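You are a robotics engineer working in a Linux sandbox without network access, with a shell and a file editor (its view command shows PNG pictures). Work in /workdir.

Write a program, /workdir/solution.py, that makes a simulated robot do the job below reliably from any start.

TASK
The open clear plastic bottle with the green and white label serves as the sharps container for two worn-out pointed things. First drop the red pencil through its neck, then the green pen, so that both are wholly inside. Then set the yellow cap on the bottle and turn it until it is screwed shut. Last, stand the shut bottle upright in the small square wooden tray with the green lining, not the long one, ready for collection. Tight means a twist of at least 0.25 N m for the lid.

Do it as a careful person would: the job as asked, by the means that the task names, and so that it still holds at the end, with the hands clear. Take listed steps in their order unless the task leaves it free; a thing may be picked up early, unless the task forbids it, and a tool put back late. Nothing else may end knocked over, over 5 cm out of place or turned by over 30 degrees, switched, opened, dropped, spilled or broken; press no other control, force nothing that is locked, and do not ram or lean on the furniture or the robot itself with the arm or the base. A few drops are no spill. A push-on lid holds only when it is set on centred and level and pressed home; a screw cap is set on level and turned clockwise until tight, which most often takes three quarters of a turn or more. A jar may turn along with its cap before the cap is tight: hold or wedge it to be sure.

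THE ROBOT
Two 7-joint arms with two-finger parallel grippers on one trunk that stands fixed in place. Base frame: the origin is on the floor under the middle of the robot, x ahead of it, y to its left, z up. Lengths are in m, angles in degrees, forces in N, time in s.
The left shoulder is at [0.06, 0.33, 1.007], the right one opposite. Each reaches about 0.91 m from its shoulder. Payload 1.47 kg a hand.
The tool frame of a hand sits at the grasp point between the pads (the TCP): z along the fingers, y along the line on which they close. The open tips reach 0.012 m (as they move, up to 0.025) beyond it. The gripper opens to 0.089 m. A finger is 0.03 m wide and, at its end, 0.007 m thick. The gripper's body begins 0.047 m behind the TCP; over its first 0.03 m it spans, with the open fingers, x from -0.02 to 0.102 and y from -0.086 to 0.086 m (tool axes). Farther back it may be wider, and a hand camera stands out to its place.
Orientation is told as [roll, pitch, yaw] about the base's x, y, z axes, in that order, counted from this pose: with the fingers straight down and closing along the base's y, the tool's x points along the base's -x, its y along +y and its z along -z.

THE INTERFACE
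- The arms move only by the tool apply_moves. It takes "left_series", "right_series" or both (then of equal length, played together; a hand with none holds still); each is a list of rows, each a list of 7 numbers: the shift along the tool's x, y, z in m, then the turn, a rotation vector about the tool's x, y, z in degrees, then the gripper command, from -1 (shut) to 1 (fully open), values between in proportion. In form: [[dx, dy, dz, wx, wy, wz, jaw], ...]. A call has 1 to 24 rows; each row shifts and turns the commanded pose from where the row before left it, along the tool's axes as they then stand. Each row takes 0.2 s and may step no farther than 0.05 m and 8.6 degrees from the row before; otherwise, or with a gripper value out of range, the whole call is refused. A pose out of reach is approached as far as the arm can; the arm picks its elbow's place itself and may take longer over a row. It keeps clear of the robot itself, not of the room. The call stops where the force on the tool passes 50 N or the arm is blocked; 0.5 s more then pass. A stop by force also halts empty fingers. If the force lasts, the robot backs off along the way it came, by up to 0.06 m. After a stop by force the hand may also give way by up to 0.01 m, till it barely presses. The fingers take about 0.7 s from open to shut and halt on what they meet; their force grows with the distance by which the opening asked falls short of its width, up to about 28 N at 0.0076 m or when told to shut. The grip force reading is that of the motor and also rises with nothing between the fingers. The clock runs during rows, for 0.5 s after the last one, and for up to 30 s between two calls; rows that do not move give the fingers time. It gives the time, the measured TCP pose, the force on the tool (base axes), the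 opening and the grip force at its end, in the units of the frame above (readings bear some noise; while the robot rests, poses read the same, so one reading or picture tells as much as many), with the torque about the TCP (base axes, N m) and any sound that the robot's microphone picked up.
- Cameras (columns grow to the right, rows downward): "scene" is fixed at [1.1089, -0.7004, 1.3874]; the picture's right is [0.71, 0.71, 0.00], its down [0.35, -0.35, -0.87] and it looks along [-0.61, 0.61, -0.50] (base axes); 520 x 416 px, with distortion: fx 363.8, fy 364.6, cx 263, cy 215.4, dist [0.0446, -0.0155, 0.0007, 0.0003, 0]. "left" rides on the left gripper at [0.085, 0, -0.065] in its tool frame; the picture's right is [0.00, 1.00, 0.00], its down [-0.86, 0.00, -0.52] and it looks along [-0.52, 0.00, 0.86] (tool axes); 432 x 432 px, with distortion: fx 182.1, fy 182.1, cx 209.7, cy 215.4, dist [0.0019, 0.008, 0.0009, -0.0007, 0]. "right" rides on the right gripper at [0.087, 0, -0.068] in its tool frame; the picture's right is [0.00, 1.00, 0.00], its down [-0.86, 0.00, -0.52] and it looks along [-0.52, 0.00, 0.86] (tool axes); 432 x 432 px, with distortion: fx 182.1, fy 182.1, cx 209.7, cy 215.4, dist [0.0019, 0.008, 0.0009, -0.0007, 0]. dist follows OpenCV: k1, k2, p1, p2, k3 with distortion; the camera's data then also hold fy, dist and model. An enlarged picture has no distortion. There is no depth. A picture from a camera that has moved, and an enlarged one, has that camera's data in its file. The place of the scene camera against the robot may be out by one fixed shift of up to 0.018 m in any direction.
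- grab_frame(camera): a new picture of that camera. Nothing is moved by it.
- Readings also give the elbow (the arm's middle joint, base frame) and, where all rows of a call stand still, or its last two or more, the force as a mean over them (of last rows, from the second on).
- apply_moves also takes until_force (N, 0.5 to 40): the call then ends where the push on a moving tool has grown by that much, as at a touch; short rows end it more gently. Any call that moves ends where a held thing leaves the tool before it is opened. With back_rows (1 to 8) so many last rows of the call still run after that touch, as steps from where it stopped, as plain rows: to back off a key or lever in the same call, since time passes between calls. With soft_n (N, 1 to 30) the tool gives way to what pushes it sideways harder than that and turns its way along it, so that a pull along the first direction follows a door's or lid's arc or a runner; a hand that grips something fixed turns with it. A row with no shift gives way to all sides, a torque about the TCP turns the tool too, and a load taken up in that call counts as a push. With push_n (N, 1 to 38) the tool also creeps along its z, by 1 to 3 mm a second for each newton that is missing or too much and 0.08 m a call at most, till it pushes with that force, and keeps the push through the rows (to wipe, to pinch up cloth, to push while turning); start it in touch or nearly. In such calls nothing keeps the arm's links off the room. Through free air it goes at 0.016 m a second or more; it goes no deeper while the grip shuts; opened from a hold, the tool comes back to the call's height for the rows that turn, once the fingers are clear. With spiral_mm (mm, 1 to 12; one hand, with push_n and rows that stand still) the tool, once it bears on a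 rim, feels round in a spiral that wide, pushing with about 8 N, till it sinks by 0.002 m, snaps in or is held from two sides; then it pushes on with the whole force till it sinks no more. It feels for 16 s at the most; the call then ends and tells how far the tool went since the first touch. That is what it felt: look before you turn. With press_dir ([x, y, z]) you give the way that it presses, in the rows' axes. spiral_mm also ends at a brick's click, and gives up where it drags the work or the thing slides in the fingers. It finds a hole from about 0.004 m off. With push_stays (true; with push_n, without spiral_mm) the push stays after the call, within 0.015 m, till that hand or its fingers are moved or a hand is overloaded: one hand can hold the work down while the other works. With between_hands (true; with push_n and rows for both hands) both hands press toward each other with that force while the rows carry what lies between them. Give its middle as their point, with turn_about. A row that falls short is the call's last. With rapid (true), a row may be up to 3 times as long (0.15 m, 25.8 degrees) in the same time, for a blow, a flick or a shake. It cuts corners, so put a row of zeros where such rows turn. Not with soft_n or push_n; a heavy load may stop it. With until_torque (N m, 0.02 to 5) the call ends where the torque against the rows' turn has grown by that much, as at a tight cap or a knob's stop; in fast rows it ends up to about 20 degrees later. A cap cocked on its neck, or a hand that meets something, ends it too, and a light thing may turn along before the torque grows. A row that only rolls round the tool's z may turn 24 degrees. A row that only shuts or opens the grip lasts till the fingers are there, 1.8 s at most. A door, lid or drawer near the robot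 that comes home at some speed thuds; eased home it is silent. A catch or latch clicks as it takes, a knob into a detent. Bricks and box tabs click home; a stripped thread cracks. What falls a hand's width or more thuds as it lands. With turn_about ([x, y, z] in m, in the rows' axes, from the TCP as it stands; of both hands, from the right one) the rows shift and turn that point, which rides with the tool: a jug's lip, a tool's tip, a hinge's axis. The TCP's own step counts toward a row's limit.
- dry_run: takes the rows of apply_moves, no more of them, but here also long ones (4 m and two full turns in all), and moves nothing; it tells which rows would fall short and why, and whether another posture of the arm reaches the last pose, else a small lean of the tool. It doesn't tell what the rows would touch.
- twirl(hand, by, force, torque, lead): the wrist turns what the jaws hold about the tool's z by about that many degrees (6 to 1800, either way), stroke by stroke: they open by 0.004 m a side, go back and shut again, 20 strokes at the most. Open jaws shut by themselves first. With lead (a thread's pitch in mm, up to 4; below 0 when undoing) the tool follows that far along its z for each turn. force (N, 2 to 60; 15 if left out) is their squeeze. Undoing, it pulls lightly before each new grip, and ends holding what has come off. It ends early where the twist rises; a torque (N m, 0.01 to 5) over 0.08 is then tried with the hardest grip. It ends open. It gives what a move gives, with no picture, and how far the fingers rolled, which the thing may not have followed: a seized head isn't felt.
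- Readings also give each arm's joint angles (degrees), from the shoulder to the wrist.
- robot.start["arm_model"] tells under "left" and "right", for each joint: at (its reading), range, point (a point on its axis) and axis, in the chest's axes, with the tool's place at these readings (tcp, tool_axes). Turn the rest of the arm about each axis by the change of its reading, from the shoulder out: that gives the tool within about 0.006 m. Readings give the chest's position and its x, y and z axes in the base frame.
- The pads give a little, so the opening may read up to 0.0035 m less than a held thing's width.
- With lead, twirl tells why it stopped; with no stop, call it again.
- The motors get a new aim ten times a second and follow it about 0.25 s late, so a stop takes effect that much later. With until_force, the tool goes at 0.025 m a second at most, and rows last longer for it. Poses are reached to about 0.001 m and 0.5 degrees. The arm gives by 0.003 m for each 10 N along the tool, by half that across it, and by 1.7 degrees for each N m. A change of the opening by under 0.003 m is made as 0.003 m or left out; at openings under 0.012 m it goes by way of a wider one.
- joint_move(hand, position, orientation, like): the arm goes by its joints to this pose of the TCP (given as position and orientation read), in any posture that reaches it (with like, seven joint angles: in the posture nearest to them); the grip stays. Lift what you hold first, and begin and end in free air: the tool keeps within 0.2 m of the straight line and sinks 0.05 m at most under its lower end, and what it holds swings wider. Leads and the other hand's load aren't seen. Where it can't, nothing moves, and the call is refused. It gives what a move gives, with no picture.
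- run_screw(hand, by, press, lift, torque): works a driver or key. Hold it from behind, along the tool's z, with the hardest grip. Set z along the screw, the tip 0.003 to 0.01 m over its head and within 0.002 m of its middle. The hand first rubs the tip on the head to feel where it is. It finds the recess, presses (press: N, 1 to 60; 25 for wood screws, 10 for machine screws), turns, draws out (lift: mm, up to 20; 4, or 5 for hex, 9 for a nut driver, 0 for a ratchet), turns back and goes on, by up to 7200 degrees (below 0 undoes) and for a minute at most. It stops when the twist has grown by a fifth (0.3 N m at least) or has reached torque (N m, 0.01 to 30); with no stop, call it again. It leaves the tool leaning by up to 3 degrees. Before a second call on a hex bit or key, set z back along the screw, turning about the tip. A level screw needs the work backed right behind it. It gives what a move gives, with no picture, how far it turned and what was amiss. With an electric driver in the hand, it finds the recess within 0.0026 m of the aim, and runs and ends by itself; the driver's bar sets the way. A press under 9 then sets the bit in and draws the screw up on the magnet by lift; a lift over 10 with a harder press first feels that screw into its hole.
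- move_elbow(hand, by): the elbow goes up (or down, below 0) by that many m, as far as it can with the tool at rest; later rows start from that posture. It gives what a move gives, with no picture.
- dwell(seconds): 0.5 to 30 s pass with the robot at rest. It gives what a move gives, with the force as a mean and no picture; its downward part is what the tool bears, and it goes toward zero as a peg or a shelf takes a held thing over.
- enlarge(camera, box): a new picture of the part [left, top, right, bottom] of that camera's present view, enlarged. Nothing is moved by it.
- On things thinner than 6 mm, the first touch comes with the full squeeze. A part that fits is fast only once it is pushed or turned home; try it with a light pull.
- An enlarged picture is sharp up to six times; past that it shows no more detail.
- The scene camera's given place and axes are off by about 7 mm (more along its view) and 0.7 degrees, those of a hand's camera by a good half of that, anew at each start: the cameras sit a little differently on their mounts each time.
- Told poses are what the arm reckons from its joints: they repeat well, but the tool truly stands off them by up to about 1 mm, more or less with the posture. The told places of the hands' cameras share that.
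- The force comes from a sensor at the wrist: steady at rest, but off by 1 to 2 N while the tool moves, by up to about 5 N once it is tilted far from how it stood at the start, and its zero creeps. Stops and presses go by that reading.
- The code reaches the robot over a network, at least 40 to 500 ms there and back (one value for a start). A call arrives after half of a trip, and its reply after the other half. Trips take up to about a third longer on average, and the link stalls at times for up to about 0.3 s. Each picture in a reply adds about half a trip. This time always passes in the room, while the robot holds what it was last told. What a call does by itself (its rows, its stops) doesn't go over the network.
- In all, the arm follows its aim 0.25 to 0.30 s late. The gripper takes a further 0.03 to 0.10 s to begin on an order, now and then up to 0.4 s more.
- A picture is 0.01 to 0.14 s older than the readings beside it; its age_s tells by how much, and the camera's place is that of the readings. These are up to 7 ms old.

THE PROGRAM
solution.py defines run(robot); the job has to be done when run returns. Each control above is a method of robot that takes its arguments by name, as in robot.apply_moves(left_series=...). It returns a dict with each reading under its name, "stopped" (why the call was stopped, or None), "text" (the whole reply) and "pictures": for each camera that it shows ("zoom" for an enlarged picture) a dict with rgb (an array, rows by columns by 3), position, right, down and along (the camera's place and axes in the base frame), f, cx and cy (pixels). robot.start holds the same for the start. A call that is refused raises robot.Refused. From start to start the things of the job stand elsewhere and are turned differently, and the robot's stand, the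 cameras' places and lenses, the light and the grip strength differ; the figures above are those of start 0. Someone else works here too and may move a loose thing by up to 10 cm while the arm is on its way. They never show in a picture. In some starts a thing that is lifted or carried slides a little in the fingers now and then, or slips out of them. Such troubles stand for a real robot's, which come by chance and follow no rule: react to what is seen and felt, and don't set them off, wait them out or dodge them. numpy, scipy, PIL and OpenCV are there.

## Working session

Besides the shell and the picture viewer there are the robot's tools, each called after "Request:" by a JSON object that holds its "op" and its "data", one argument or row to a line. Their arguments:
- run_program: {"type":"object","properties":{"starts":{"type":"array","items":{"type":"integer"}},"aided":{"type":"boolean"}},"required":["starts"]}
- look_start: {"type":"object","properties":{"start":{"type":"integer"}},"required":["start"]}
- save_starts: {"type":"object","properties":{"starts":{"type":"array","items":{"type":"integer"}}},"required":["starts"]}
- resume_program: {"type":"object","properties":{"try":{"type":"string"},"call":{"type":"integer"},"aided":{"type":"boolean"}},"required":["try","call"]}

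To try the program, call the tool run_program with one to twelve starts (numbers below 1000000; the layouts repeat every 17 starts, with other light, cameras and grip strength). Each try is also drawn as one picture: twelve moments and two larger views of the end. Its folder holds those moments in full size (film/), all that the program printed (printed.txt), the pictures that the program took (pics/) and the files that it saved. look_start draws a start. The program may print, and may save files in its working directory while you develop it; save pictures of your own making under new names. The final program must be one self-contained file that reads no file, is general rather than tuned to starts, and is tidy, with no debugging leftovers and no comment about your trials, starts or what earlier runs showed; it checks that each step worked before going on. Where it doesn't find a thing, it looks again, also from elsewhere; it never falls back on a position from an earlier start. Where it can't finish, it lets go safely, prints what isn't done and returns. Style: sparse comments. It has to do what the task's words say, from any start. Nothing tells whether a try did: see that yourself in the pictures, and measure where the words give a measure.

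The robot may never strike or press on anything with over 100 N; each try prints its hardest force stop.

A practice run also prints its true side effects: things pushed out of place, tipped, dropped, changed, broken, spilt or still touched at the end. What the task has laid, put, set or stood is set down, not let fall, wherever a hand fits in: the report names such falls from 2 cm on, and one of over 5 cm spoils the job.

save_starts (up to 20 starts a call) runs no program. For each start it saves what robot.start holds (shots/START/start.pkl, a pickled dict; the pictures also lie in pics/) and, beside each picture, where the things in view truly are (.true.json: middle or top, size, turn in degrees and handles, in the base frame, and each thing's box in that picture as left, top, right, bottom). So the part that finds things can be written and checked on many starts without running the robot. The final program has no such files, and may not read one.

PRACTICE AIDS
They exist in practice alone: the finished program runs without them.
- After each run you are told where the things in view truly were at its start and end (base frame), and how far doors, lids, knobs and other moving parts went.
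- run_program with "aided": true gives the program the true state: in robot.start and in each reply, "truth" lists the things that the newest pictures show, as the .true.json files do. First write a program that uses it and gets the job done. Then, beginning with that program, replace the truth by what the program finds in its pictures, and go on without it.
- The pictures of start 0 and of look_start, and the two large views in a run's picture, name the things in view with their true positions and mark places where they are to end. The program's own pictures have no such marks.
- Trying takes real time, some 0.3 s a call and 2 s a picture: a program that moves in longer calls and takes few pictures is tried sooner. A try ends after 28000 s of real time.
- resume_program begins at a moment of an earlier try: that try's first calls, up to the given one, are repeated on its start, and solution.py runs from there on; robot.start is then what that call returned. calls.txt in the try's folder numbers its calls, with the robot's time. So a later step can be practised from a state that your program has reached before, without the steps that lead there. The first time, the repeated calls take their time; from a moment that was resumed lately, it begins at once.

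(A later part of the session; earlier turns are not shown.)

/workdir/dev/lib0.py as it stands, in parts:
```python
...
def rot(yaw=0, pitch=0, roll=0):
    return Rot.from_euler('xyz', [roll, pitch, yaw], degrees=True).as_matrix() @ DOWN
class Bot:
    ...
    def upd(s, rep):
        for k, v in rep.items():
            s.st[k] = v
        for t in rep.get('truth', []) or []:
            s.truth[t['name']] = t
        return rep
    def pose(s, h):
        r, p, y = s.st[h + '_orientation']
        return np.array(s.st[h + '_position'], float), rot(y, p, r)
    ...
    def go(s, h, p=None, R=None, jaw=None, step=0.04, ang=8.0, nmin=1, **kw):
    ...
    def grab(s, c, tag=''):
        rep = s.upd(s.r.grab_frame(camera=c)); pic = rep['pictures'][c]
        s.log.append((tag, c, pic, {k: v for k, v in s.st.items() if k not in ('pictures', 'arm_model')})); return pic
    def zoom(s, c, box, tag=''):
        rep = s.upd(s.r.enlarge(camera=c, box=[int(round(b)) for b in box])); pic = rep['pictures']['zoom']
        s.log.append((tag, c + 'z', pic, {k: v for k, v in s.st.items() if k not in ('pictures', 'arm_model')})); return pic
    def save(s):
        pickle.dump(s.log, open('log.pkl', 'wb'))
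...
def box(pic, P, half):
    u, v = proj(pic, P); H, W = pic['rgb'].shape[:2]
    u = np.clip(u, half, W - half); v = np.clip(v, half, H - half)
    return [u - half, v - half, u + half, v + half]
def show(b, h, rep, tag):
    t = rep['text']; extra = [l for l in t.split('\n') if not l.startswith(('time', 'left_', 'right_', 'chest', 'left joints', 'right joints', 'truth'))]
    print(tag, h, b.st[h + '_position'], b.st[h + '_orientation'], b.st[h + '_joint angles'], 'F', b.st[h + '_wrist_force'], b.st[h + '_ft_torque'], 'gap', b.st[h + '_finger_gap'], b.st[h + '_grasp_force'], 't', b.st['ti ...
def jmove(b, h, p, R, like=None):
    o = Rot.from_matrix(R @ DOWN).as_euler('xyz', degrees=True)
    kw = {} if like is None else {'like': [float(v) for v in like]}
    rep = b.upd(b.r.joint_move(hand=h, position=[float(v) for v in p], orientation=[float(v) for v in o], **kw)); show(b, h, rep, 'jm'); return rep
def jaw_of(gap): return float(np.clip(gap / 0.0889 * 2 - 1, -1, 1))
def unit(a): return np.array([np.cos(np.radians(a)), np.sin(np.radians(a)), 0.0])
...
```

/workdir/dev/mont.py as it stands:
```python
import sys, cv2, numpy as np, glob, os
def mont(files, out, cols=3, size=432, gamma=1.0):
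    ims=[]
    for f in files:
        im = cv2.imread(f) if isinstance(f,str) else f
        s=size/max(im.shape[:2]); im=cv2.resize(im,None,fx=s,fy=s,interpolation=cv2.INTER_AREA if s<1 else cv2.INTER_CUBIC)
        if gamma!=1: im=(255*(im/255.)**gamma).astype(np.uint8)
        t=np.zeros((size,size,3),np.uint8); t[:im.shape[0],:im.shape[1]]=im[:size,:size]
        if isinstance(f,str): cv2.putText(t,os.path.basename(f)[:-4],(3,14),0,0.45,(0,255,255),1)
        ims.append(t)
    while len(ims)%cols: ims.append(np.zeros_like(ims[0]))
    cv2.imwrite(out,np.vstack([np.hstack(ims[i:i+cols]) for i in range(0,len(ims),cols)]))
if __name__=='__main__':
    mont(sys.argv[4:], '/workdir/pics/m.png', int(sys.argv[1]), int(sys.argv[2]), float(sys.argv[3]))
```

View /workdir/pics/m.png

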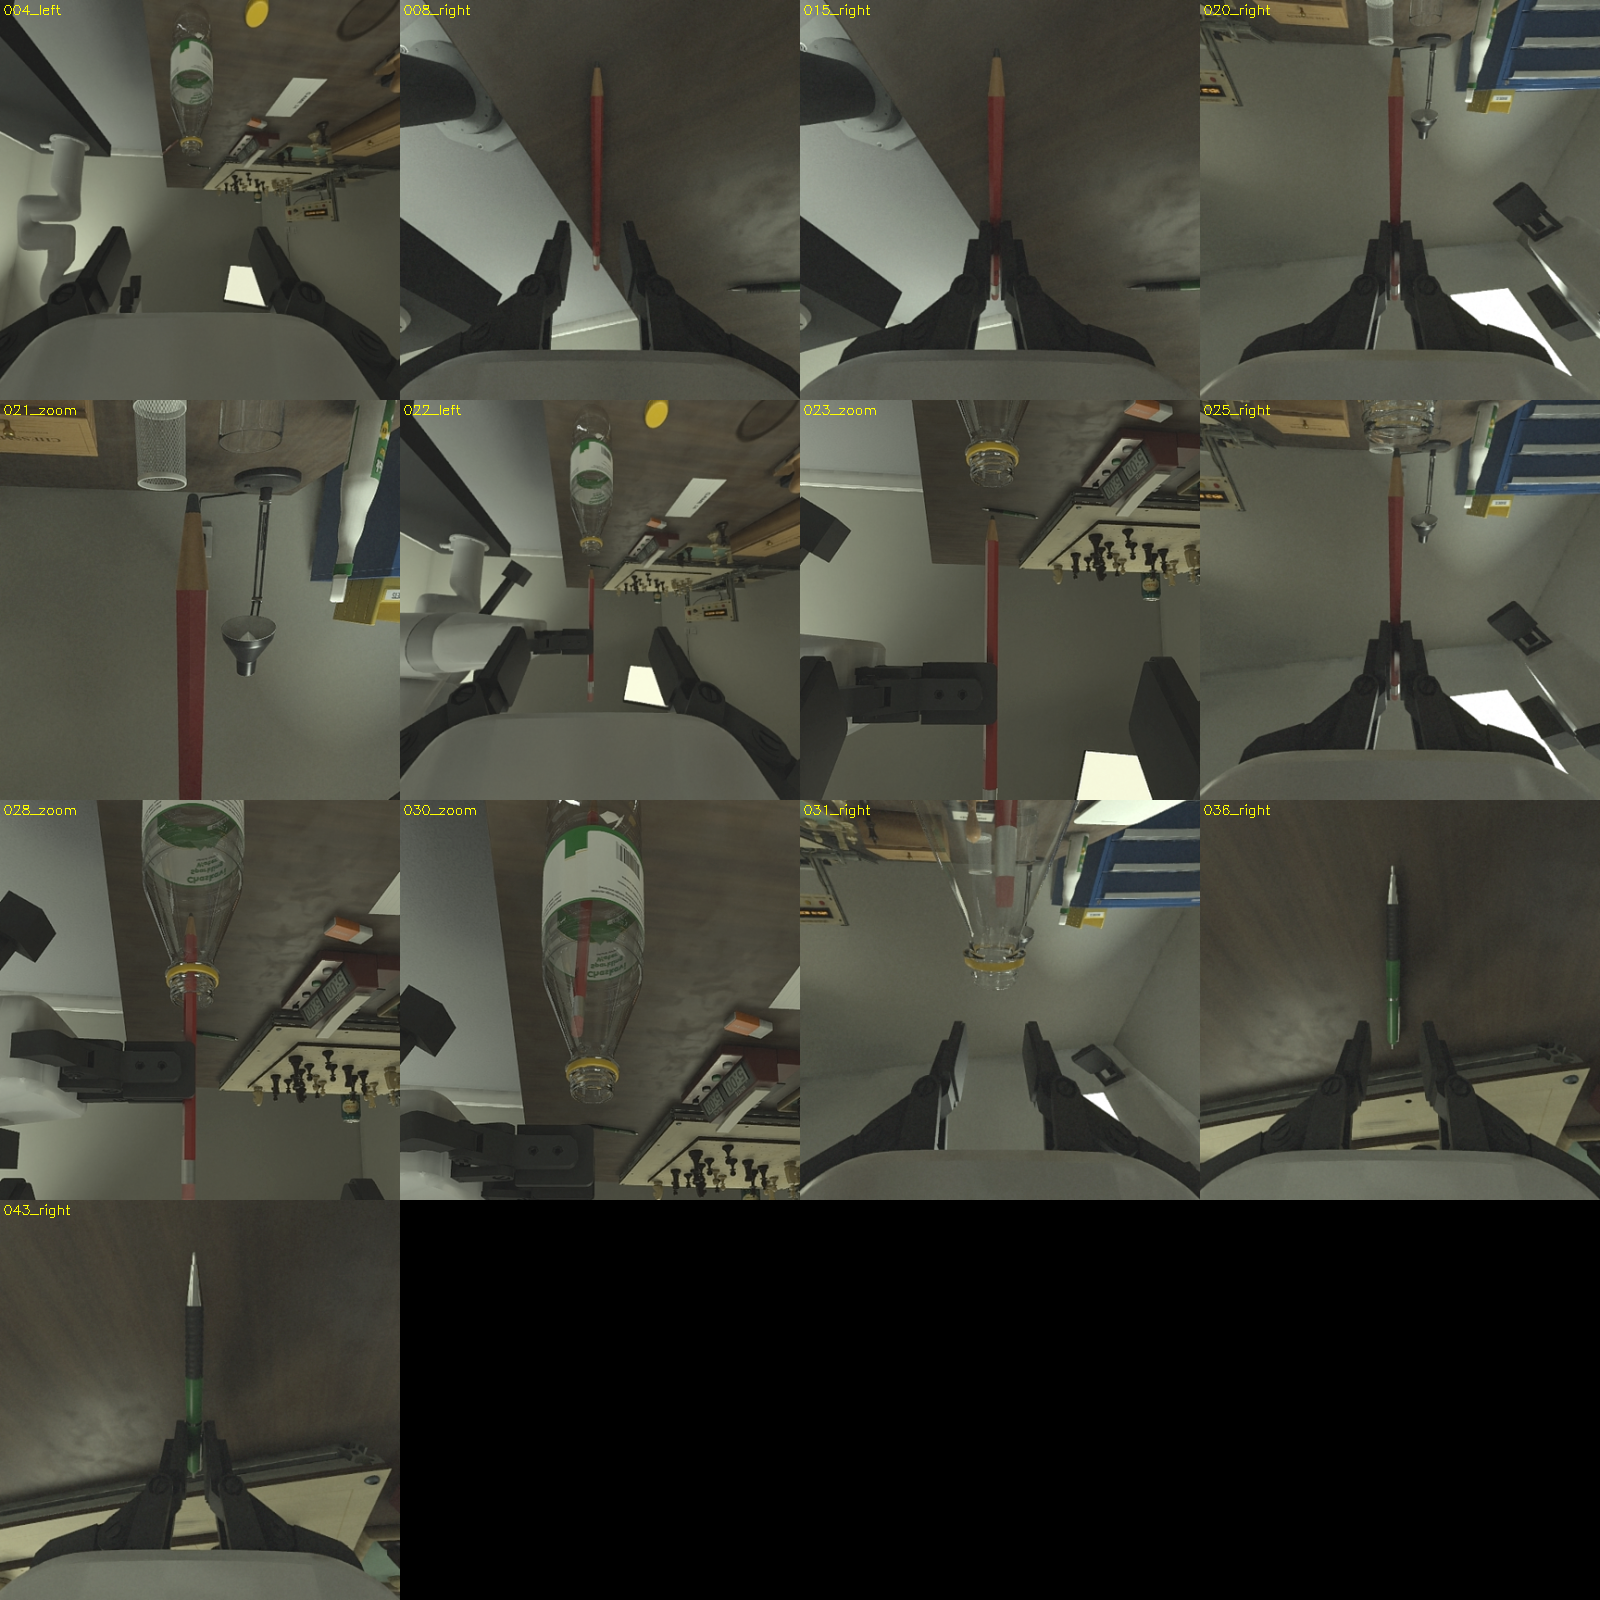

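```bash
cd /workdir/dev && cat >> lib0.py <<'EOF'
import warnings; warnings.simplefilter('ignore')
def down_like(h, p, yaw):
    s = 1 if h == 'right' else -1
    az = np.degrees(np.arctan2(p[1] + .33 * s, p[0] - .06)); j7 = (az - yaw) % 360 - 180
    return [s * az + 10, 0, -10, 100, 0, 80, s * j7]
def jdown(b, h, p, yaw): return jmove(b, h, p, rot(yaw), down_like(h, p, yaw))
def call(b, h, rows, tag, **kw):
    rep = b.upd(b.r.apply_moves(**{h + '_series': [[float(v) for v in r] for r in rows]}, **kw)); show(b, h, rep, tag); return rep
EOF
cat > e3.py <<'EOF'
def run(robot):
    b = Bot(robot)
    B = np.array(b.truth['water bottle']['centre']); top = np.array([B[0], B[1], 0.963])
    jdown(b, 'right', [0.4, -0.35, 1.15], -60)
    jdown(b, 'left', top + 0.1 * Z, 0)
    b.go('left', top + 0.0125 * Z, rot(0), jaw=jaw_of(0.06), step=0.02)
    b.grab('left', 'neck')
    b.go('left', jaw=jaw_of(0.022))
    b.go('left', top + 0.0165 * Z, rot(0))
    top = np.array([0.51, 0.02, 0.963])
    b.go('left', top + 0.0165 * Z, rot(0), step=0.015)
    b.go('left', top + 0.008 * Z, rot(0), step=0.002, until_force=2)
    b.go('left', jaw=jaw_of(0.06))
    b.go('left', top + 0.1 * Z, rot(0))
    b.grab('left', 'moved'); print(b.truth['water bottle'])
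    top[:2] = b.truth['water bottle']['centre'][:2]
    al = np.degrees(np.arctan2(top[1] + .33, top[0] - .06)) - 40
    Rl = rot(al - 90, -50); cam = top + 0.22 * unit(al + 90) + 0.10 * Z
    jmove(b, 'left', cam - Rl @ CAM + 0.1 * Z, Rl, like=[0, 10, 0, 100, -70, 80, 100])
    b.go('left', cam - Rl @ CAM, Rl)
    lp = b.grab('left', 'obs')
    Rs = rot(al, -90)
    for n, L, s in [('pencil', 0.172, 0.100), ('pen', 0.142, 0.100)]:
        t = b.truth[n]; c = np.array(t['centre']); u = unit(t['yaw']); g = c + u * (L / 2 - s); g[2] = 0.75 + 0.026
        y = t['yaw'] - 180
        jdown(b, 'right', g + 0.3 * Z, y)
        b.go('right', g + 0.006 * Z, rot(y), jaw=jaw_of(0.035))
        b.go('right', g, rot(y))
        b.go('right', jaw=-1)
        b.go('right', g + 0.3 * Z, rot(y))
        pre = top + (s + 0.025) * Z - 0.022 * unit(al)
        jdown(b, 'right', [0.45, -0.15, 1.13], al - 20)
        jmove(b, 'right', pre - 0.08 * unit(al) + 0.05 * Z, Rs, like=[60, 15, 0, 120, -115, 65, -35])
        b.go('right', pre, Rs)
        lp = b.grab('left', n + '_over'); b.zoom('left', box(lp, top + 0.07 * Z, 90), n + '_over')
        rep = b.go('right', top + 0.045 * Z - 0.022 * unit(al), Rs, step=0.005, until_force=3)
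        b.zoom('left', box(lp, top + 0.0 * Z, 90), n + '_in')
        rep = b.go('right', jaw=jaw_of(0.04), nmin=3); show(b, 'right', rep, 'rel')
        b.zoom('left', box(lp, top - 0.06 * Z, 90), n + '_dropped')
        b.grab('right', n + '_dropped')
        print(b.truth[n])
        b.go('right', pre - 0.1 * unit(al) + 0.05 * Z, Rs)
        if n == 'pencil': jdown(b, 'right', [0.45, -0.15, 1.13], al - 20)
    cap = np.array([0.58, 0.17, 0.75]); y = 290
    b.go('left', b.pose('left')[0] + 0.08 * Z)
    jdown(b, 'left', cap + 0.33 * Z, y)
    Rh = rot(al, -75); hp = np.array([top[0], top[1], 0.858])
    b.go('right', hp - 0.09 * unit(al), Rh, jaw=1)
    b.go('right', hp - 0.005 * unit(al), Rh, step=0.015)
    b.go('right', jaw=jaw_of(0.058))
    b.go('left', cap + 0.06 * Z, rot(y), jaw=jaw_of(0.055))
    b.grab('left', 'cap')
    b.go('left', cap + 0.0275 * Z, rot(y), step=0.01)
    b.go('left', jaw=-1)
    b.go('left', cap + 0.3 * Z, rot(y))
    b.grab('left', 'capheld'); print(b.truth['water bottle'])
    top[:2] = b.truth['water bottle']['centre'][:2]
    b.go('left', top + 0.07 * Z, rot(y))
    b.go('left', top + 0.04 * Z, rot(y))
    lp = b.grab('left', 'capover'); b.zoom('left', box(lp, top, 50), 'capover')
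    sc = robot.start['pictures']['scene']
    b.zoom('scene', box(sc, top - 0.03 * Z, 60), 'hold')
    b.save()
EOF
cat lib0.py e3.py > ../solution.py
```

```text
(no output)
```

Request:
{"op": "run_program", "data": {
  "starts": [0],
  "aided": true
}}

```text
start 0: the program ran to its end; ended at 97 s after 63 calls; force stops 0; side effects: water is still touched; water/cap is still touched; picture: runs/004_start0/film.png
truly, at the start (base frame, m): pencil middle [0.446, -0.298, 0.754], turned 65.0 degrees; water bottle middle [0.489, 0.134, 0.856], turned 25.0 degrees; pen middle [0.603, -0.491, 0.755], turned 164.0 degrees; weighing tray top [0.626, 0.301, 0.755], turned -93.0 degrees
truly, at the end (base frame, m): pencil middle [0.505, 0.022, 0.84], turned 4.0 degrees; water bottle middle [0.51, 0.021, 0.856], turned 25.0 degrees; pen middle [0.517, 0.024, 0.823], turned -110.0 degrees; weighing tray top [0.626, 0.301, 0.755], turned -93.0 degrees; lid middle [0.51, 0.021, 0.982], turned -93.0 degrees; eraser middle [0.715, -0.085, 0.756], turned -15.0 degrees; score card middle [0.76, 0.01, 0.75], turned -86.0 degrees; clock minutes button middle [0.721, -0.159, 0.771], slid to -0.0 (shut 0.0, open 0.003); clock start button middle [0.721, -0.198, 0.771], slid to -0.0 (shut 0.0, open 0.003); weighing tray middle [0.626, 0.301, 0.758], turned -93.0 degrees; clock reset button middle [0.721, -0.237, 0.771], slid to -0.0 (shut 0.0, open 0.003); clock rocker middle [0.769, -0.22, 0.813], turned to -6.0 degrees (shut -6.0, open 6.0); chess clock middle [0.763, -0.22, 0.779], turned -90.0 degrees; clock power switch middle [0.721, -0.285, 0.772], slid to 0.014 (shut 0.0, open 0.014); rubber stamp middle [0.87, 0.14, 0.789], turned -80.0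 degrees; sponge middle [0.75, 0.315, 0.766]
truly, parts that move: clock minutes button slides from 0 (shut) to 3 (open) mm: -0 at the start, -0 to -0 on the way, -0 at the end; kitchen scale tare button slides from 0 (shut) to 2 (open) mm: -0 at the start, -0 to -0 on the way, -0 at the end; clock start button slides from 0 (shut) to 3 (open) mm: -0 at the start, -0 to -0 on the way, -0 at the end; clock rocker turns from -6 (shut) to 6 (open) degrees: -6 at the start, -6 to -6 on the way, -6 at the end; clock reset button slides from 0 (shut) to 3 (open) mm: -0 at the start, -0 to -0 on the way, -0 at the end; clock power switch slides from 0 (shut) to 14 (open) mm: 14 at the start, 14 to 14 on the way, 14 at the end; battery lid turns from 0 (shut) to 88 (open) degrees: -0 at the start, -0 to -0 on the way, -0 at the end; battery lid catch slides from 0 (shut) to 9 (open) mm: 0 at the start, 0 to 0 on the way, 0 at the end
0.01, 0.03, 0.51] gap 0.0395 0.1 [] t 76.7
rel right [0.4882, 0.0214, 1.0085] [-36.1, -90.0, 34.7] [57.2, 7.3, 3.1, 134.3, -113.0, 73.2, -35.1] F [-0.4, -3.3, 0.2] [0.01, 0.03, 0.51] gap 0.0395 0.1 t 76.7 None ['heard: thud']
{'name': 'pen', 'centre': [0.518, 0.024, 0.823], 'size': [0.142, 0.012, 0.01], 'yaw': -112.0, 'tilt': 79, 'foot_top_z': [0.752, 0.893]}
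go right [0.3881 0.0245 1.138 ] err [ 0.5161 -0.2238 -0.3   ] 0.27 [63.0, -13.7, 11.0, 136.7, -95.5, 76.9, -56.0] F [-0.6, -3.5, -0.1] [0.01, 0.0, 0.53] gap 0.0395 0.1 [] t 78.4
go left [0.5133 0.132  1.1657] err [-0.1  0.7 -0.5] 0.22 [91.6, -24.8, -73.1, 104.0, 25.7, 70.8, 99.3] F [-1.0, -0.5, 0.1] [0.06, -0.11, 0.13] gap 0.0605 0.0 [] t 79.6
jm left [0.5799, 0.1705, 1.0794] [0.1, -0.3, -69.8] [22.2, 13.4, -6.2, 81.9, 1.6, 84.6, 126.2] F [0.1, -0.1, 0.0] [0.02, 0.01, 0.01] gap 0.0605 0.0 t 81.7 None []
go right [0.4201 0.0233 0.858 ] err [ 0.6381 -0.1372  0.2   ] 0.15 [62.3, 18.9, 5.0, 136.5, -103.3, 69.4, -25.1] F [-0.6, -3.1, 0.0] [0.12, -0.01, 0.47] gap 0.0889 0.0 [] t 83.9
go right [0.505  0.0202 0.858 ] err [ 0.0966 -0.2854  0.    ] 0.08 [55.4, 23.6, 0.1, 128.6, -112.4, 62.0, -26.6] F [-0.6, -3.0, 0.2] [0.12, 0.0, 0.44] gap 0.0889 0.1 [] t 85.7
go right [0.5051 0.0199 0.858 ] err [-0.8  0.6  0.1] 0.03 [55.4, 23.6, 0.2, 128.6, -112.2, 62.1, -26.6] F [-0.7, -2.9, 0.2] [0.11, -0.02, 0.41] gap 0.0619 12.0 [] t 87.4
go left [0.58 0.17 0.81] err [ 0.   0.2 -0.5] 0.46 [21.9, 25.8, -5.2, 110.2, 3.6, 44.3, 124.2] F [0.0, -0.2, -0.2] [0.02, -0.01, 0.0] gap 0.0553 0.1 [] t 89.5
go left [0.58   0.17   0.7775] err [ 0.3 -0.8  0. ] 0.32 [22.2, 29.3, -5.3, 111.0, 3.7, 39.6, 124.8] F [-0.2, -0.3, 0.1] [0.04, -0.03, 0.02] gap 0.0553 0.0 [] t 90.9
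go left [0.5803 0.1692 0.7775] err [-0.1 -0.1  0.1] 0.1 [22.2, 29.2, -5.3, 111.1, 3.7, 39.6, 124.8] F [0.1, -0.2, 0.5] [0.01, 0.0, 0.01] gap 0.0311 27.9 [] t 92.1
go left [0.58 0.17 1.05] err [1.  1.1 0.9] 0.22 [22.9, 13.2, -6.9, 86.8, 1.6, 80.0, 126.1] F [-0.1, -0.1, 0.2] [0.0, -0.01, 0.0] gap 0.0311 28.0 [] t 94.2
{'name': 'water bottle', 'centre': [0.51, 0.021, 0.857], 'size': [0.064, 0.064, 0.213], 'yaw': 25.0, 'tilt': 0, 'foot_top_z': [0.75, 0.963]}
go left [0.51  0.021 1.033] err [-0.8 -0.1 -0.1] 0.44 [34.1, 13.4, 0.3, 89.4, 0.3, 77.4, 144.1] F [-0.1, -0.1, 0.1] [0.01, -0.01, 0.0] gap 0.0311 27.5 [] t 95.9
go left [0.51  0.021 1.003] err [ 0.2 -0.3 -0.2] 0.22 [34.3, 13.7, 0.3, 93.9, -0.2, 72.5, 144.8] F [0.1, -0.1, -0.3] [0.0, 0.0, 0.01] gap 0.0311 28.1 [] t 96.8
```

```bash
cd /workdir; cut -c1-250 runs/004_start0/printed.txt | head -14; python3 dev/mont.py 4 400 0.8 $(ls runs/004_start0/pics/*.png | grep -v '/000_' | tail -12); tail -3 runs/004_start0/calls.txt
```

```text
jm right [0.4, -0.3497, 1.1495] [0.0, -0.1, -59.8] [-1.3, -24.2, -1.4, 110.3, -0.7, 93.8, -122.8] F [-0.2, -0.3, -0.4] [0.04, -0.03, 0.01] gap 0.0889 0.0 t 2.2 None []
jm left [0.4885, 0.1341, 1.063] [0.0, -0.1, -0.1] [36.2, -1.7, -11.4, 103.1, -0.4, 78.6, -155.2] F [0.2, 0.2, -0.1] [-0.02, 0.02, 0.01] gap 0.0889 0.0 t 3.6 None []
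go left [0.489  0.134  0.9755] err [ 0.7 -0.2 -0.2] 0.14 [35.5, 0.3, -10.9, 115.2, 0.0, 64.5, -155.6] F [0.1, 0.0, 0.5] [-0.01, 0.02, 0.01] gap 0.0598 0.0 [] t 5.2
go left [0.4897 0.1338 0.9753] err [-0.2 -0.1  0. ] 0.4 [35.5, 0.2, -10.9, 115.3, 0.0, 64.5, -155.1] F [0.3, 0.0, 0.3] [-0.01, 0.05, 0.01] gap 0.0255 10.6 [] t 6.9
go left [0.489  0.134  0.9795] err [-0.5  0.5 -0.4] 0.22 [35.5, -0.1, -10.9, 115.0, -0.1, 65.1, -155.6] F [-0.2, -0.1, -0.1] [0.02, -0.02, 0.0] gap 0.0255 11.3 [] t 7.7
go left [0.51   0.02   0.9795] err [ 0.5 -0.4  1.4] 0.22 [39.5, 14.5, -5.6, 96.5, 1.4, 69.1, -146.6] F [0.1, -0.2, 0.6] [0.01, 0.02, 0.0] gap 0.0255 11.2 [] t 9.9
STOP stopped in row 5 (left hand): the force on the tool changed by as much as was asked; the commanded pose now lies on the row's line, as far along as the tool got
go left [0.51  0.02  0.971] err [ 0.2 -0.4  4.5] 0.2 [39.4, 14.5, -5.4, 97.4, 1.4, 68.1, -146.6] F [0.2, -0.4, 0.8] [0.01, 0.0, 0.01] gap 0.0259 11.0 [] t 11.5
go left [0.5102 0.0196 0.9755] err [0. 0. 0.] 0.0 [39.4, 14.5, -5.4, 97.4, 1.4, 68.1, -146.6] F [0.1, -0.2, 0.3] [0.03, 0.02, 0.01] gap 0.0605 0.2 [] t 12.4
go left [0.51  0.02  1.063] err [-0.3  1.1 -0.1] 0.58 [38.2, 13.6, -4.7, 84.2, 1.6, 82.2, -146.2] F [-0.1, -0.1, 0.3] [0.0, -0.01, -0.01] gap 0.0605 0.1 [] t 13.8
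{'name': 'water bottle', 'centre': [0.51, 0.02, 0.856], 'size': [0.064, 0.064, 0.213], 'yaw': 25.0, 'tilt': 0, 'foot_top_z': [0.75, 0.963]}
jm left [0.5145, 0.1329, 1.1861] [0.4, -49.9, -92.4] [92.4, -24.5, -73.0, 100.8, 25.3, 72.7, 100.8] F [-1.0, -0.9, 0.5] [0.16, -0.11, 0.13] gap 0.0605 0.0 t 19.4 None []
go left [0.5142 0.1326 1.0859] err [-1.2786 -0.8134 -0.3747] 0.47 [93.0, -26.2, -76.9, 115.1, 26.5, 61.6, 91.9] F [-1.2, -0.9, 0.8] [0.18, -0.12, 0.14] gap 0.0605 0.1 [] t 20.9
jm right [0.4399, -0.3103, 1.076] [0.2, -0.1, -115.0] [5.0, -19.1, -1.6, 118.4, -0.7, 80.7, -61.4] F [-0.2, -0.5, -0.1] [0.07, -0.03, 0.0] gap 0.0889 0.1 t 23.0 None []
61 96.9 s grab_frame
62 96.9 s enlarge
63 97.0 s enlarge
```

View /workdir/pics/m.png

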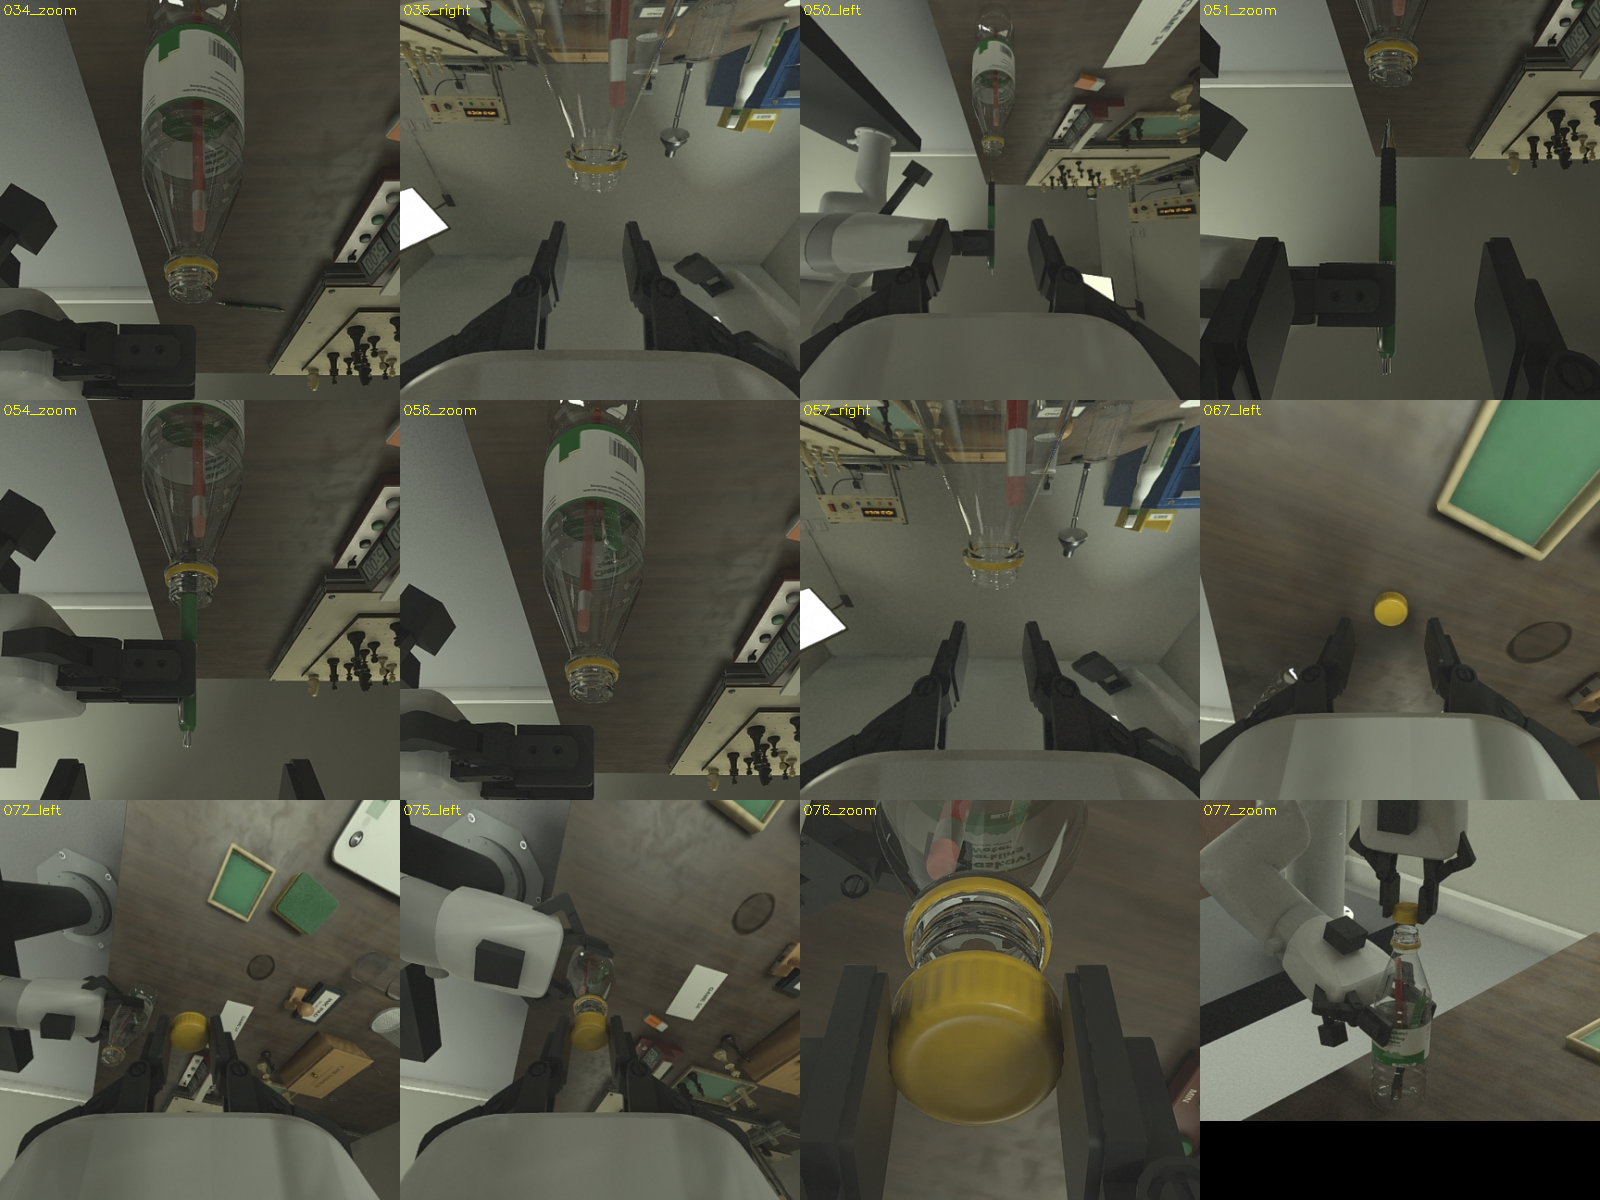

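```bash
cd /workdir/dev && cat > e4.py <<'EOF'
def run(robot):
    b = Bot(robot); b.jaw = {'left': -1, 'right': jaw_of(0.058)}
    print({k: v for k, v in robot.start.items() if k not in ('pictures', 'text', 'arm_model')})
    rep = b.upd(robot.dwell(seconds=0.5)); show(b, 'left', rep, 'dwell')
    top = np.array([0.510, 0.021, 0.963]); y = 290
    b.go('right', jaw=jaw_of(0.055))
    b.go('left', top + 0.032 * Z, rot(y))
    rep = b.go('left', top + 0.010 * Z, rot(y), step=0.002, until_force=3); show(b, 'left', rep, 'touch')
    lp = b.grab('left', 'on'); b.zoom('left', box(lp, top, 50), 'on')
    call(b, 'left', [[0, 0, 0, 0, 0, 0, -1]] * 4, 'push', push_n=6)
    for i in range(10):
        rep = call(b, 'left', [[0, 0, 0, 0, 0, 6, -1]] * 5, 'turn', push_n=5, until_torque=0.35)
        if rep['stopped']: break
    b.zoom('left', box(lp, top, 50), 'turned')
    if not rep['stopped']:
        rep = b.upd(robot.twirl(hand='left', by=360, force=20, torque=0.35, lead=2.7)); show(b, 'left', rep, 'twirl')
        b.zoom('left', box(lp, top, 50), 'twirled')
    b.save()
EOF
cat lib0.py e4.py > ../solution.py
```

```text
(no output)
```

Request:
{"op": "resume_program", "data": {
  "try": "004_start0",
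  "call": 63,
  "aided": true
}}

```text
start 0: the program ran to its end; ended at 119 s after 17 calls; force stops 0; side effects: water is still touched; water/cap is still touched; picture: runs/005_start0/film.png
truly, at the start (base frame, m): pencil middle [0.446, -0.298, 0.754], turned 65.0 degrees; water bottle middle [0.489, 0.134, 0.856], turned 25.0 degrees; pen middle [0.603, -0.491, 0.755], turned 164.0 degrees; weighing tray top [0.626, 0.301, 0.755], turned -93.0 degrees
truly, at the end (base frame, m): pencil middle [0.506, 0.022, 0.84], turned -3.0 degrees; water bottle middle [0.51, 0.021, 0.857], turned 25.0 degrees; pen middle [0.517, 0.024, 0.823], turned -107.0 degrees; weighing tray top [0.626, 0.301, 0.755], turned -93.0 degrees; lid middle [0.51, 0.021, 0.96], turned 3.0 degrees; eraser middle [0.715, -0.085, 0.756], turned -15.0 degrees; score card middle [0.76, 0.01, 0.75], turned -86.0 degrees; clock minutes button middle [0.721, -0.159, 0.771], slid to -0.0 (shut 0.0, open 0.003); clock start button middle [0.721, -0.198, 0.771], slid to -0.0 (shut 0.0, open 0.003); weighing tray middle [0.626, 0.301, 0.758], turned -93.0 degrees; clock reset button middle [0.721, -0.237, 0.771], slid to -0.0 (shut 0.0, open 0.003); clock rocker middle [0.769, -0.22, 0.813], turned to -6.0 degrees (shut -6.0, open 6.0); chess clock middle [0.763, -0.22, 0.779], turned -90.0 degrees; clock power switch middle [0.721, -0.285, 0.772], slid to 0.014 (shut 0.0, open 0.014); rubber stamp middle [0.87, 0.14, 0.789], turned -80.0 degrees; sponge middle [0.75, 0.315, 0.766]
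truly, parts that move: clock minutes button slides from 0 (shut) to 3 (open) mm: -0 at the start, -0 to -0 on the way, -0 at the end; clock start button slides from 0 (shut) to 3 (open) mm: -0 at the start, -0 to -0 on the way, -0 at the end; clock rocker turns from -6 (shut) to 6 (open) degrees: -6 at the start, -6 to -6 on the way, -6 at the end; clock reset button slides from 0 (shut) to 3 (open) mm: -0 at the start, -0 to -0 on the way, -0 at the end; clock power switch slides from 0 (shut) to 14 (open) mm: 14 at the start, 14 to 14 on the way, 14 at the end; battery lid turns from 0 (shut) to 88 (open) degrees: -0 at the start, -0 to -0 on the way, -0 at the end; battery lid catch slides from 0 (shut) to 9 (open) mm: 0 at the start, 0 to 0 on the way, 0 at the end; ink pad lid turns from 0 (shut) to 130 (open) degrees: -0 at the start, -0 to -0 on the way, -0 at the end
 err [ 0.5 -0.4 10.9] 0.22 [34.3, 14.1, 0.3, 96.4, -0.2, 69.4, 144.8] F [0.3, -0.7, 0.6] [0.05, 0.0, 0.0] gap 0.0311 28.1 [] t 102.5
touch left [0.5105, 0.0206, 0.9839] [0.1, 0.0, -69.8] [34.3, 14.1, 0.3, 96.4, -0.2, 69.4, 144.8] F [0.3, -0.7, 0.6] [0.05, 0.0, 0.0] gap 0.0311 28.1 t 102.5 stopped in row 9 (left hand): the force on the tool changed by as much as was asked; the commanded pose now lies on the row's line, as far along as the tool got ["stopped in row 9 (left hand): the force on the tool changed by as much as was asked; the commanded pose now lies on the row's line, as far along as the tool got"]
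push left [0.5105, 0.0205, 0.9839] [0.2, 0.0, -69.8] [34.3, 14.1, 0.3, 96.5, -0.2, 69.3, 144.8] F [-0.7, 0.2, 5.8] [0.04, 0.02, 0.01] gap 0.0311 28.0 t 104.0 None []
turn left [0.5105, 0.0206, 0.9835] [0.3, 0.0, -100.2] [31.7, 14.0, 3.2, 96.8, -1.0, 69.0, 114.9] F [-0.7, 0.3, 5.0] [0.07, 0.02, 0.04] gap 0.0311 27.9 t 105.7 None []
turn left [0.5113, 0.0206, 0.9833] [0.1, 0.0, -130.1] [29.0, 14.3, 6.1, 96.5, -1.6, 69.2, 85.5] F [-1.5, -0.4, 6.0] [0.02, -0.05, 0.03] gap 0.0311 28.0 t 107.3 None []
turn left [0.5105, 0.0203, 0.9831] [0.2, 0.3, -159.8] [26.5, 14.1, 9.1, 96.9, -2.5, 68.9, 56.4] F [0.4, -0.7, 4.2] [-0.08, -0.08, 0.03] gap 0.0311 27.9 t 108.9 None []
turn left [0.5105, 0.0201, 0.9827] [0.1, 0.3, 170.0] [23.8, 14.3, 12.1, 96.9, -3.2, 68.9, 26.7] F [0.2, -0.7, 4.4] [-0.09, -0.08, 0.04] gap 0.0311 27.9 t 110.5 None []
turn left [0.5109, 0.0202, 0.9823] [0.1, 0.2, 139.8] [21.0, 14.6, 15.2, 96.7, -3.9, 69.0, -3.0] F [-0.8, -1.1, 5.4] [0.01, 0.0, 0.02] gap 0.0311 27.5 t 112.1 None []
turn left [0.5108, 0.02, 0.982] [0.0, 0.2, 110.1] [18.3, 14.9, 18.3, 96.6, -4.8, 69.1, -32.1] F [-0.7, -0.7, 4.8] [0.0, 0.01, 0.03] gap 0.0311 27.5 t 113.7 None []
turn left [0.51, 0.0207, 0.9816] [-0.3, 0.3, 79.8] [15.4, 14.8, 21.6, 97.2, -5.6, 68.7, -61.9] F [0.0, -0.5, 5.1] [0.09, 0.11, 0.03] gap 0.0311 27.8 t 115.2 None []
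turn left [0.5102, 0.0204, 0.9812] [-0.2, 0.1, 50.1] [12.7, 15.4, 24.8, 96.8, -6.7, 69.1, -90.8] F [0.0, -0.8, 4.6] [0.08, 0.02, 0.04] gap 0.0311 28.0 t 116.8 None []
turn left [0.5103, 0.0211, 0.9811] [-0.2, 0.1, 26.9] [10.3, 15.5, 27.5, 97.0, -7.4, 69.1, -113.6] F [0.2, -0.2, 0.9] [0.05, 0.05, -0.28] gap 0.0311 27.6 t 118.4 stopped in row 5 (left hand): the torque grew by the amount asked; the commanded pose is now the measured one ['stopped in row 5 (left hand): the torque grew by the amount asked; the commanded pose is now the measured one']
```

```bash
cd /workdir; tail -8 runs/005_start0/calls.txt; head -c 1200 runs/005_start0/printed.txt; cd dev; cat > e5.py <<'EOF'
def run(robot):
    b = Bot(robot); b.jaw = {'left': -1, 'right': jaw_of(0.055)}
    rep = call(b, 'left', [[0, 0, 0, 0, 0, 2, -1]] * 24, 'slow', push_n=5, until_torque=0.2)
    for i in range(14):
        rep = call(b, 'left', [[0, 0, 0, 0, 0, 1.0, -1]], 'step'); print(b.st['right_ft_torque'], b.st['right_orientation'])
    rep = b.upd(robot.dwell(seconds=1)); show(b, 'left', rep, 'dwell')
    b.go('left', jaw=jaw_of(0.045))
    lp = b.grab('left', 'on'); b.zoom('left', box(lp, [0.51, 0.021, 0.96], 50), 'on')
    b.go('left', jaw=-1)
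    for i in range(5):
        rep = call(b, 'left', [[0, 0, 0, 0, 0, 0.5, -1]], 'step')
    b.save()
EOF
cat lib0.py e5.py > ../solution.py
```

```text
73 108.9 s apply_moves
74 110.5 s apply_moves
75 112.1 s apply_moves
76 113.7 s apply_moves
77 115.2 s apply_moves
78 116.8 s apply_moves
79 118.4 s apply_moves
80 118.5 s enlarge
{'stopped': None, 'time': 97.0, 'left_position': [0.5102, 0.0207, 1.0025], 'left_orientation': [0.0, 0.1, -69.8], 'left_wrist_force': [-0.1, -0.2, -0.1], 'left_ft_torque': [0.03, -0.02, 0.0], 'left_finger_gap': 0.0311, 'left_grasp_force': 27.7, 'left_joint angles': [34.3, 13.7, 0.3, 93.9, -0.2, 72.5, 144.8], 'left_elbow': [0.1589, 0.2621, 1.2789], 'right_position': [0.5043, 0.0206, 0.8581], 'right_orientation': [-0.2, -75.0, -2.0], 'right_wrist_force': [-1.0, -3.2, 0.4], 'right_ft_torque': [0.12, -0.01, 0.45], 'right_finger_gap': 0.0619, 'right_grasp_force': 12.2, 'right_joint angles': [55.4, 23.6, 0.2, 128.6, -112.2, 62.1, -26.7], 'right_elbow': [0.1539, -0.1941, 1.2537], 'chest position': [-0.0, 0.0001, 1.0069], 'chest axes': [[1.0, 0.0, 0.0], [0.0, 1.0, 0.0], [0.0, 0.0, 1.0]], '3.49 times; it has an f, cx and cy of its own': '', 'truth': [{'name': 'pencil', 'centre': [0.505, 0.022, 0.84], 'size': [0.172, 0.008, 0.008], 'yaw': 4.0, 'tilt': 93, 'foot_top_z': [0.754, 0.926]}, {'name': 'water bottle', 'centre': [0.51, 0.021, 0.856], 'size': [0.064, 0.064, 0.213], 'yaw': 25.0, 'tilt': 0, 'foot_top_z': [0.75, 0.963]}, {'name': 'pen', 'centre': [0.517, 0.024, 0.823], 'size': [0.142, 0.
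```

Request:
{"op": "resume_program", "data": {
  "try": "005_start0",
  "call": 78,
  "aided": true
}}

```text
start 0: the program ran to its end; ended at 138 s after 25 calls; force stops 0; side effects: water is still touched; water/cap is still touched; picture: runs/006_start0/film.png
truly, at the start (base frame, m): pencil middle [0.446, -0.298, 0.754], turned 65.0 degrees; water bottle middle [0.489, 0.134, 0.856], turned 25.0 degrees; pen middle [0.603, -0.491, 0.755], turned 164.0 degrees; weighing tray top [0.626, 0.301, 0.755], turned -93.0 degrees
truly, at the end (base frame, m): pencil middle [0.506, 0.021, 0.84], turned -4.0 degrees; water bottle middle [0.511, 0.02, 0.857], turned 23.0 degrees; pen middle [0.518, 0.023, 0.823], turned -108.0 degrees; weighing tray top [0.626, 0.301, 0.755], turned -93.0 degrees; lid middle [0.511, 0.021, 0.96], turned 0.0 degrees; eraser middle [0.715, -0.085, 0.756], turned -15.0 degrees; score card middle [0.76, 0.01, 0.75], turned -86.0 degrees; clock minutes button middle [0.721, -0.159, 0.771], slid to -0.0 (shut 0.0, open 0.003); clock start button middle [0.721, -0.198, 0.771], slid to -0.0 (shut 0.0, open 0.003); weighing tray middle [0.626, 0.301, 0.758], turned -93.0 degrees; clock reset button middle [0.721, -0.237, 0.771], slid to -0.0 (shut 0.0, open 0.003); clock rocker middle [0.769, -0.22, 0.813], turned to -6.0 degrees (shut -6.0, open 6.0); chess clock middle [0.763, -0.22, 0.779], turned -90.0 degrees; clock power switch middle [0.721, -0.285, 0.772], slid to 0.014 (shut 0.0, open 0.014); rubber stamp middle [0.87, 0.14, 0.789], turned -80.0 degrees; sponge middle [0.75, 0.315, 0.766]
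truly, parts that move: clock minutes button slides from 0 (shut) to 3 (open) mm: -0 at the start, -0 to -0 on the way, -0 at the end; clock start button slides from 0 (shut) to 3 (open) mm: -0 at the start, -0 to -0 on the way, -0 at the end; clock reset button slides from 0 (shut) to 3 (open) mm: -0 at the start, -0 to -0 on the way, -0 at the end; clock rocker turns from -6 (shut) to 6 (open) degrees: -6 at the start, -6 to -6 on the way, -6 at the end; clock power switch slides from 0 (shut) to 14 (open) mm: 14 at the start, 14 to 14 on the way, 14 at the end
.3, -111.7] F [-0.2, -0.7, 0.1] [0.03, -0.03, 0.37] gap 0.0311 27.8 t 126.5 None []
[0.08, -0.01, 0.04] [0.0, -74.9, -3.1]
step left [0.5107, 0.0204, 0.981] [-0.2, 0.2, 27.5] [10.4, 15.8, 27.4, 96.7, -7.4, 69.3, -112.9] F [-0.1, -1.1, 0.2] [0.08, -0.02, 0.41] gap 0.0311 28.0 t 127.2 None []
[0.09, 0.01, 0.02] [-0.1, -74.9, -3.2]
step left [0.5107, 0.0204, 0.981] [-0.2, 0.2, 26.7] [10.3, 15.8, 27.5, 96.7, -7.5, 69.3, -113.8] F [-0.1, -0.9, 0.0] [0.04, -0.01, 0.41] gap 0.0311 27.6 t 128.0 None []
[0.07, -0.02, -0.02] [-0.1, -74.9, -3.2]
step left [0.5107, 0.0204, 0.981] [-0.2, 0.2, 25.5] [10.2, 15.8, 27.7, 96.7, -7.5, 69.3, -114.9] F [0.1, -1.0, 0.1] [0.05, 0.02, 0.44] gap 0.0311 27.5 t 128.8 None []
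[0.07, 0.01, -0.04] [-0.1, -74.9, -3.2]
step left [0.5107, 0.0204, 0.9809] [-0.2, 0.2, 24.5] [10.1, 15.8, 27.8, 96.7, -7.5, 69.3, -115.9] F [0.0, -0.8, 0.4] [0.03, 0.03, 0.46] gap 0.0311 28.4 t 129.6 None []
[0.08, -0.02, -0.05] [-0.1, -74.9, -3.3]
step left [0.5107, 0.0204, 0.9809] [-0.2, 0.1, 23.3] [10.0, 15.8, 27.9, 96.7, -7.6, 69.3, -117.0] F [0.1, -1.0, 0.3] [0.07, 0.01, 0.47] gap 0.0311 28.0 t 130.3 None []
[0.08, -0.01, -0.07] [-0.1, -74.9, -3.3]
dwell left [0.5107, 0.0204, 0.9809] [-0.2, 0.1, 23.4] [10.0, 15.8, 27.9, 96.7, -7.6, 69.3, -117.0] F [-0.2, -1.0, 0.1] [0.05, -0.03, 0.46] gap 0.0311 27.6 t 131.9 None []
go left [0.5107 0.0204 0.9809] err [-0.1  0.   0.1] 0.1 [10.0, 15.8, 27.9, 96.7, -7.6, 69.3, -117.0] F [-0.2, -0.3, 0.4] [0.05, -0.04, 0.01] gap 0.0451 0.1 [] t 132.9
go left [0.5106 0.0204 0.981 ] err [0.1 0.  0. ] 0.0 [10.0, 15.8, 27.9, 96.7, -7.6, 69.3, -117.0] F [-0.1, -0.3, 0.4] [0.04, -0.03, 0.0] gap 0.0311 27.7 [] t 134.0
step left [0.5107, 0.0203, 0.981] [-0.3, 0.2, 23.0] [9.9, 15.8, 27.9, 96.7, -7.6, 69.3, -117.3] F [-0.1, -0.5, 0.3] [0.02, -0.03, 0.1] gap 0.0311 27.9 t 134.8 None []
step left [0.5107, 0.0204, 0.981] [-0.3, 0.2, 22.8] [9.9, 15.8, 28.0, 96.8, -7.5, 69.2, -117.5] F [0.1, -0.6, 0.1] [0.04, 0.0, 0.18] gap 0.0311 27.9 t 135.6 None []
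step left [0.5107, 0.0204, 0.981] [-0.3, 0.2, 22.4] [9.8, 15.8, 28.0, 96.8, -7.5, 69.2, -118.0] F [0.0, -0.7, 0.3] [0.03, -0.01, 0.33] gap 0.0311 28.1 t 136.3 None []
step left [0.5107, 0.0204, 0.981] [-0.3, 0.2, 22.1] [9.8, 15.8, 28.1, 96.8, -7.5, 69.2, -118.2] F [0.0, -1.0, 0.2] [0.05, -0.02, 0.43] gap 0.0311 27.7 t 137.1 None []
step left [0.5107, 0.0204, 0.981] [-0.3, 0.2, 21.9] [9.8, 15.8, 28.1, 96.8, -7.5, 69.2, -118.5] F [0.1, -0.8, 0.1] [0.05, 0.02, 0.47] gap 0.0311 28.2 t 137.9 None []
```

```bash
cd /workdir; cut -c1-260 runs/006_start0/printed.txt | head -22 | sed 's/\[1[0-9]\.[0-9], 15[^]]*\]//'
```

```text
slow left [0.5105, 0.0205, 0.9811] [-0.2, 0.1, 37.4]  F [0.1, -0.6, 0.6] [0.05, 0.01, 0.02] gap 0.0311 28.2 t 119.5 stopped in row 7 (left hand): the torque grew by the amount asked; the commanded pose is now the mea
step left [0.5106, 0.0204, 0.9811] [-0.2, 0.2, 36.8]  F [0.1, -0.8, 0.3] [0.04, 0.0, 0.23] gap 0.0311 27.8 t 120.2 None []
[0.07, -0.03, 0.18] [-0.1, -74.9, -2.9]
step left [0.5106, 0.0204, 0.9811] [-0.2, 0.2, 35.7]  F [0.2, -0.8, 0.2] [0.05, 0.0, 0.26] gap 0.0311 28.0 t 121.0 None []
[0.08, 0.0, 0.17] [-0.1, -74.9, -2.9]
step left [0.5106, 0.0204, 0.9811] [-0.2, 0.1, 34.7]  F [0.1, -0.7, 0.0] [0.06, 0.01, 0.28] gap 0.0311 28.1 t 121.8 None []
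[0.09, -0.02, 0.17] [0.0, -74.9, -3.0]
step left [0.5106, 0.0204, 0.981] [-0.2, 0.1, 33.4]  F [0.1, -0.7, -0.1] [0.05, 0.0, 0.3] gap 0.0311 27.8 t 122.6 None []
[0.08, 0.02, 0.12] [0.0, -74.9, -3.0]
step left [0.5106, 0.0204, 0.981] [-0.2, 0.1, 32.4]  F [-0.1, -0.6, 0.1] [0.03, -0.03, 0.32] gap 0.0311 28.1 t 123.3 None []
[0.09, -0.01, 0.11] [0.0, -74.9, -3.1]
step left [0.5106, 0.0204, 0.981] [-0.2, 0.1, 31.5]  F [0.1, -0.6, 0.3] [0.03, 0.02, 0.34] gap 0.0311 28.7 t 124.1 None []
[0.09, -0.01, 0.07] [0.0, -74.9, -3.1]
step left [0.5106, 0.0204, 0.981] [-0.2, 0.1, 30.6]  F [0.0, -0.7, 0.1] [0.05, 0.0, 0.35] gap 0.0311 27.6 t 124.9 None []
[0.09, -0.03, 0.07] [0.0, -74.9, -3.1]
step left [0.5107, 0.0204, 0.981] [-0.2, 0.2, 29.7]  F [-0.1, -0.7, 0.1] [0.03, -0.03, 0.36] gap 0.0311 28.0 t 125.7 None []
[0.08, 0.03, 0.06] [0.0, -74.9, -3.1]
step left [0.5107, 0.0204, 0.981] [-0.2, 0.2, 28.7]  F [-0.2, -0.7, 0.1] [0.03, -0.03, 0.37] gap 0.0311 27.8 t 126.5 None []
[0.08, -0.01, 0.04] [0.0, -74.9, -3.1]
step left [0.5107, 0.0204, 0.981] [-0.2, 0.2, 27.5]  F [-0.1, -1.1, 0.2] [0.08, -0.02, 0.41] gap 0.0311 28.0 t 127.2 None []
[0.09, 0.01, 0.02] [-0.1, -74.9, -3.2]
step left [0.5107, 0.0204, 0.981] [-0.2, 0.2, 26.7]  F [-0.1, -0.9, 0.0] [0.04, -0.01, 0.41] gap 0.0311 27.6 t 128.0 None []
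```

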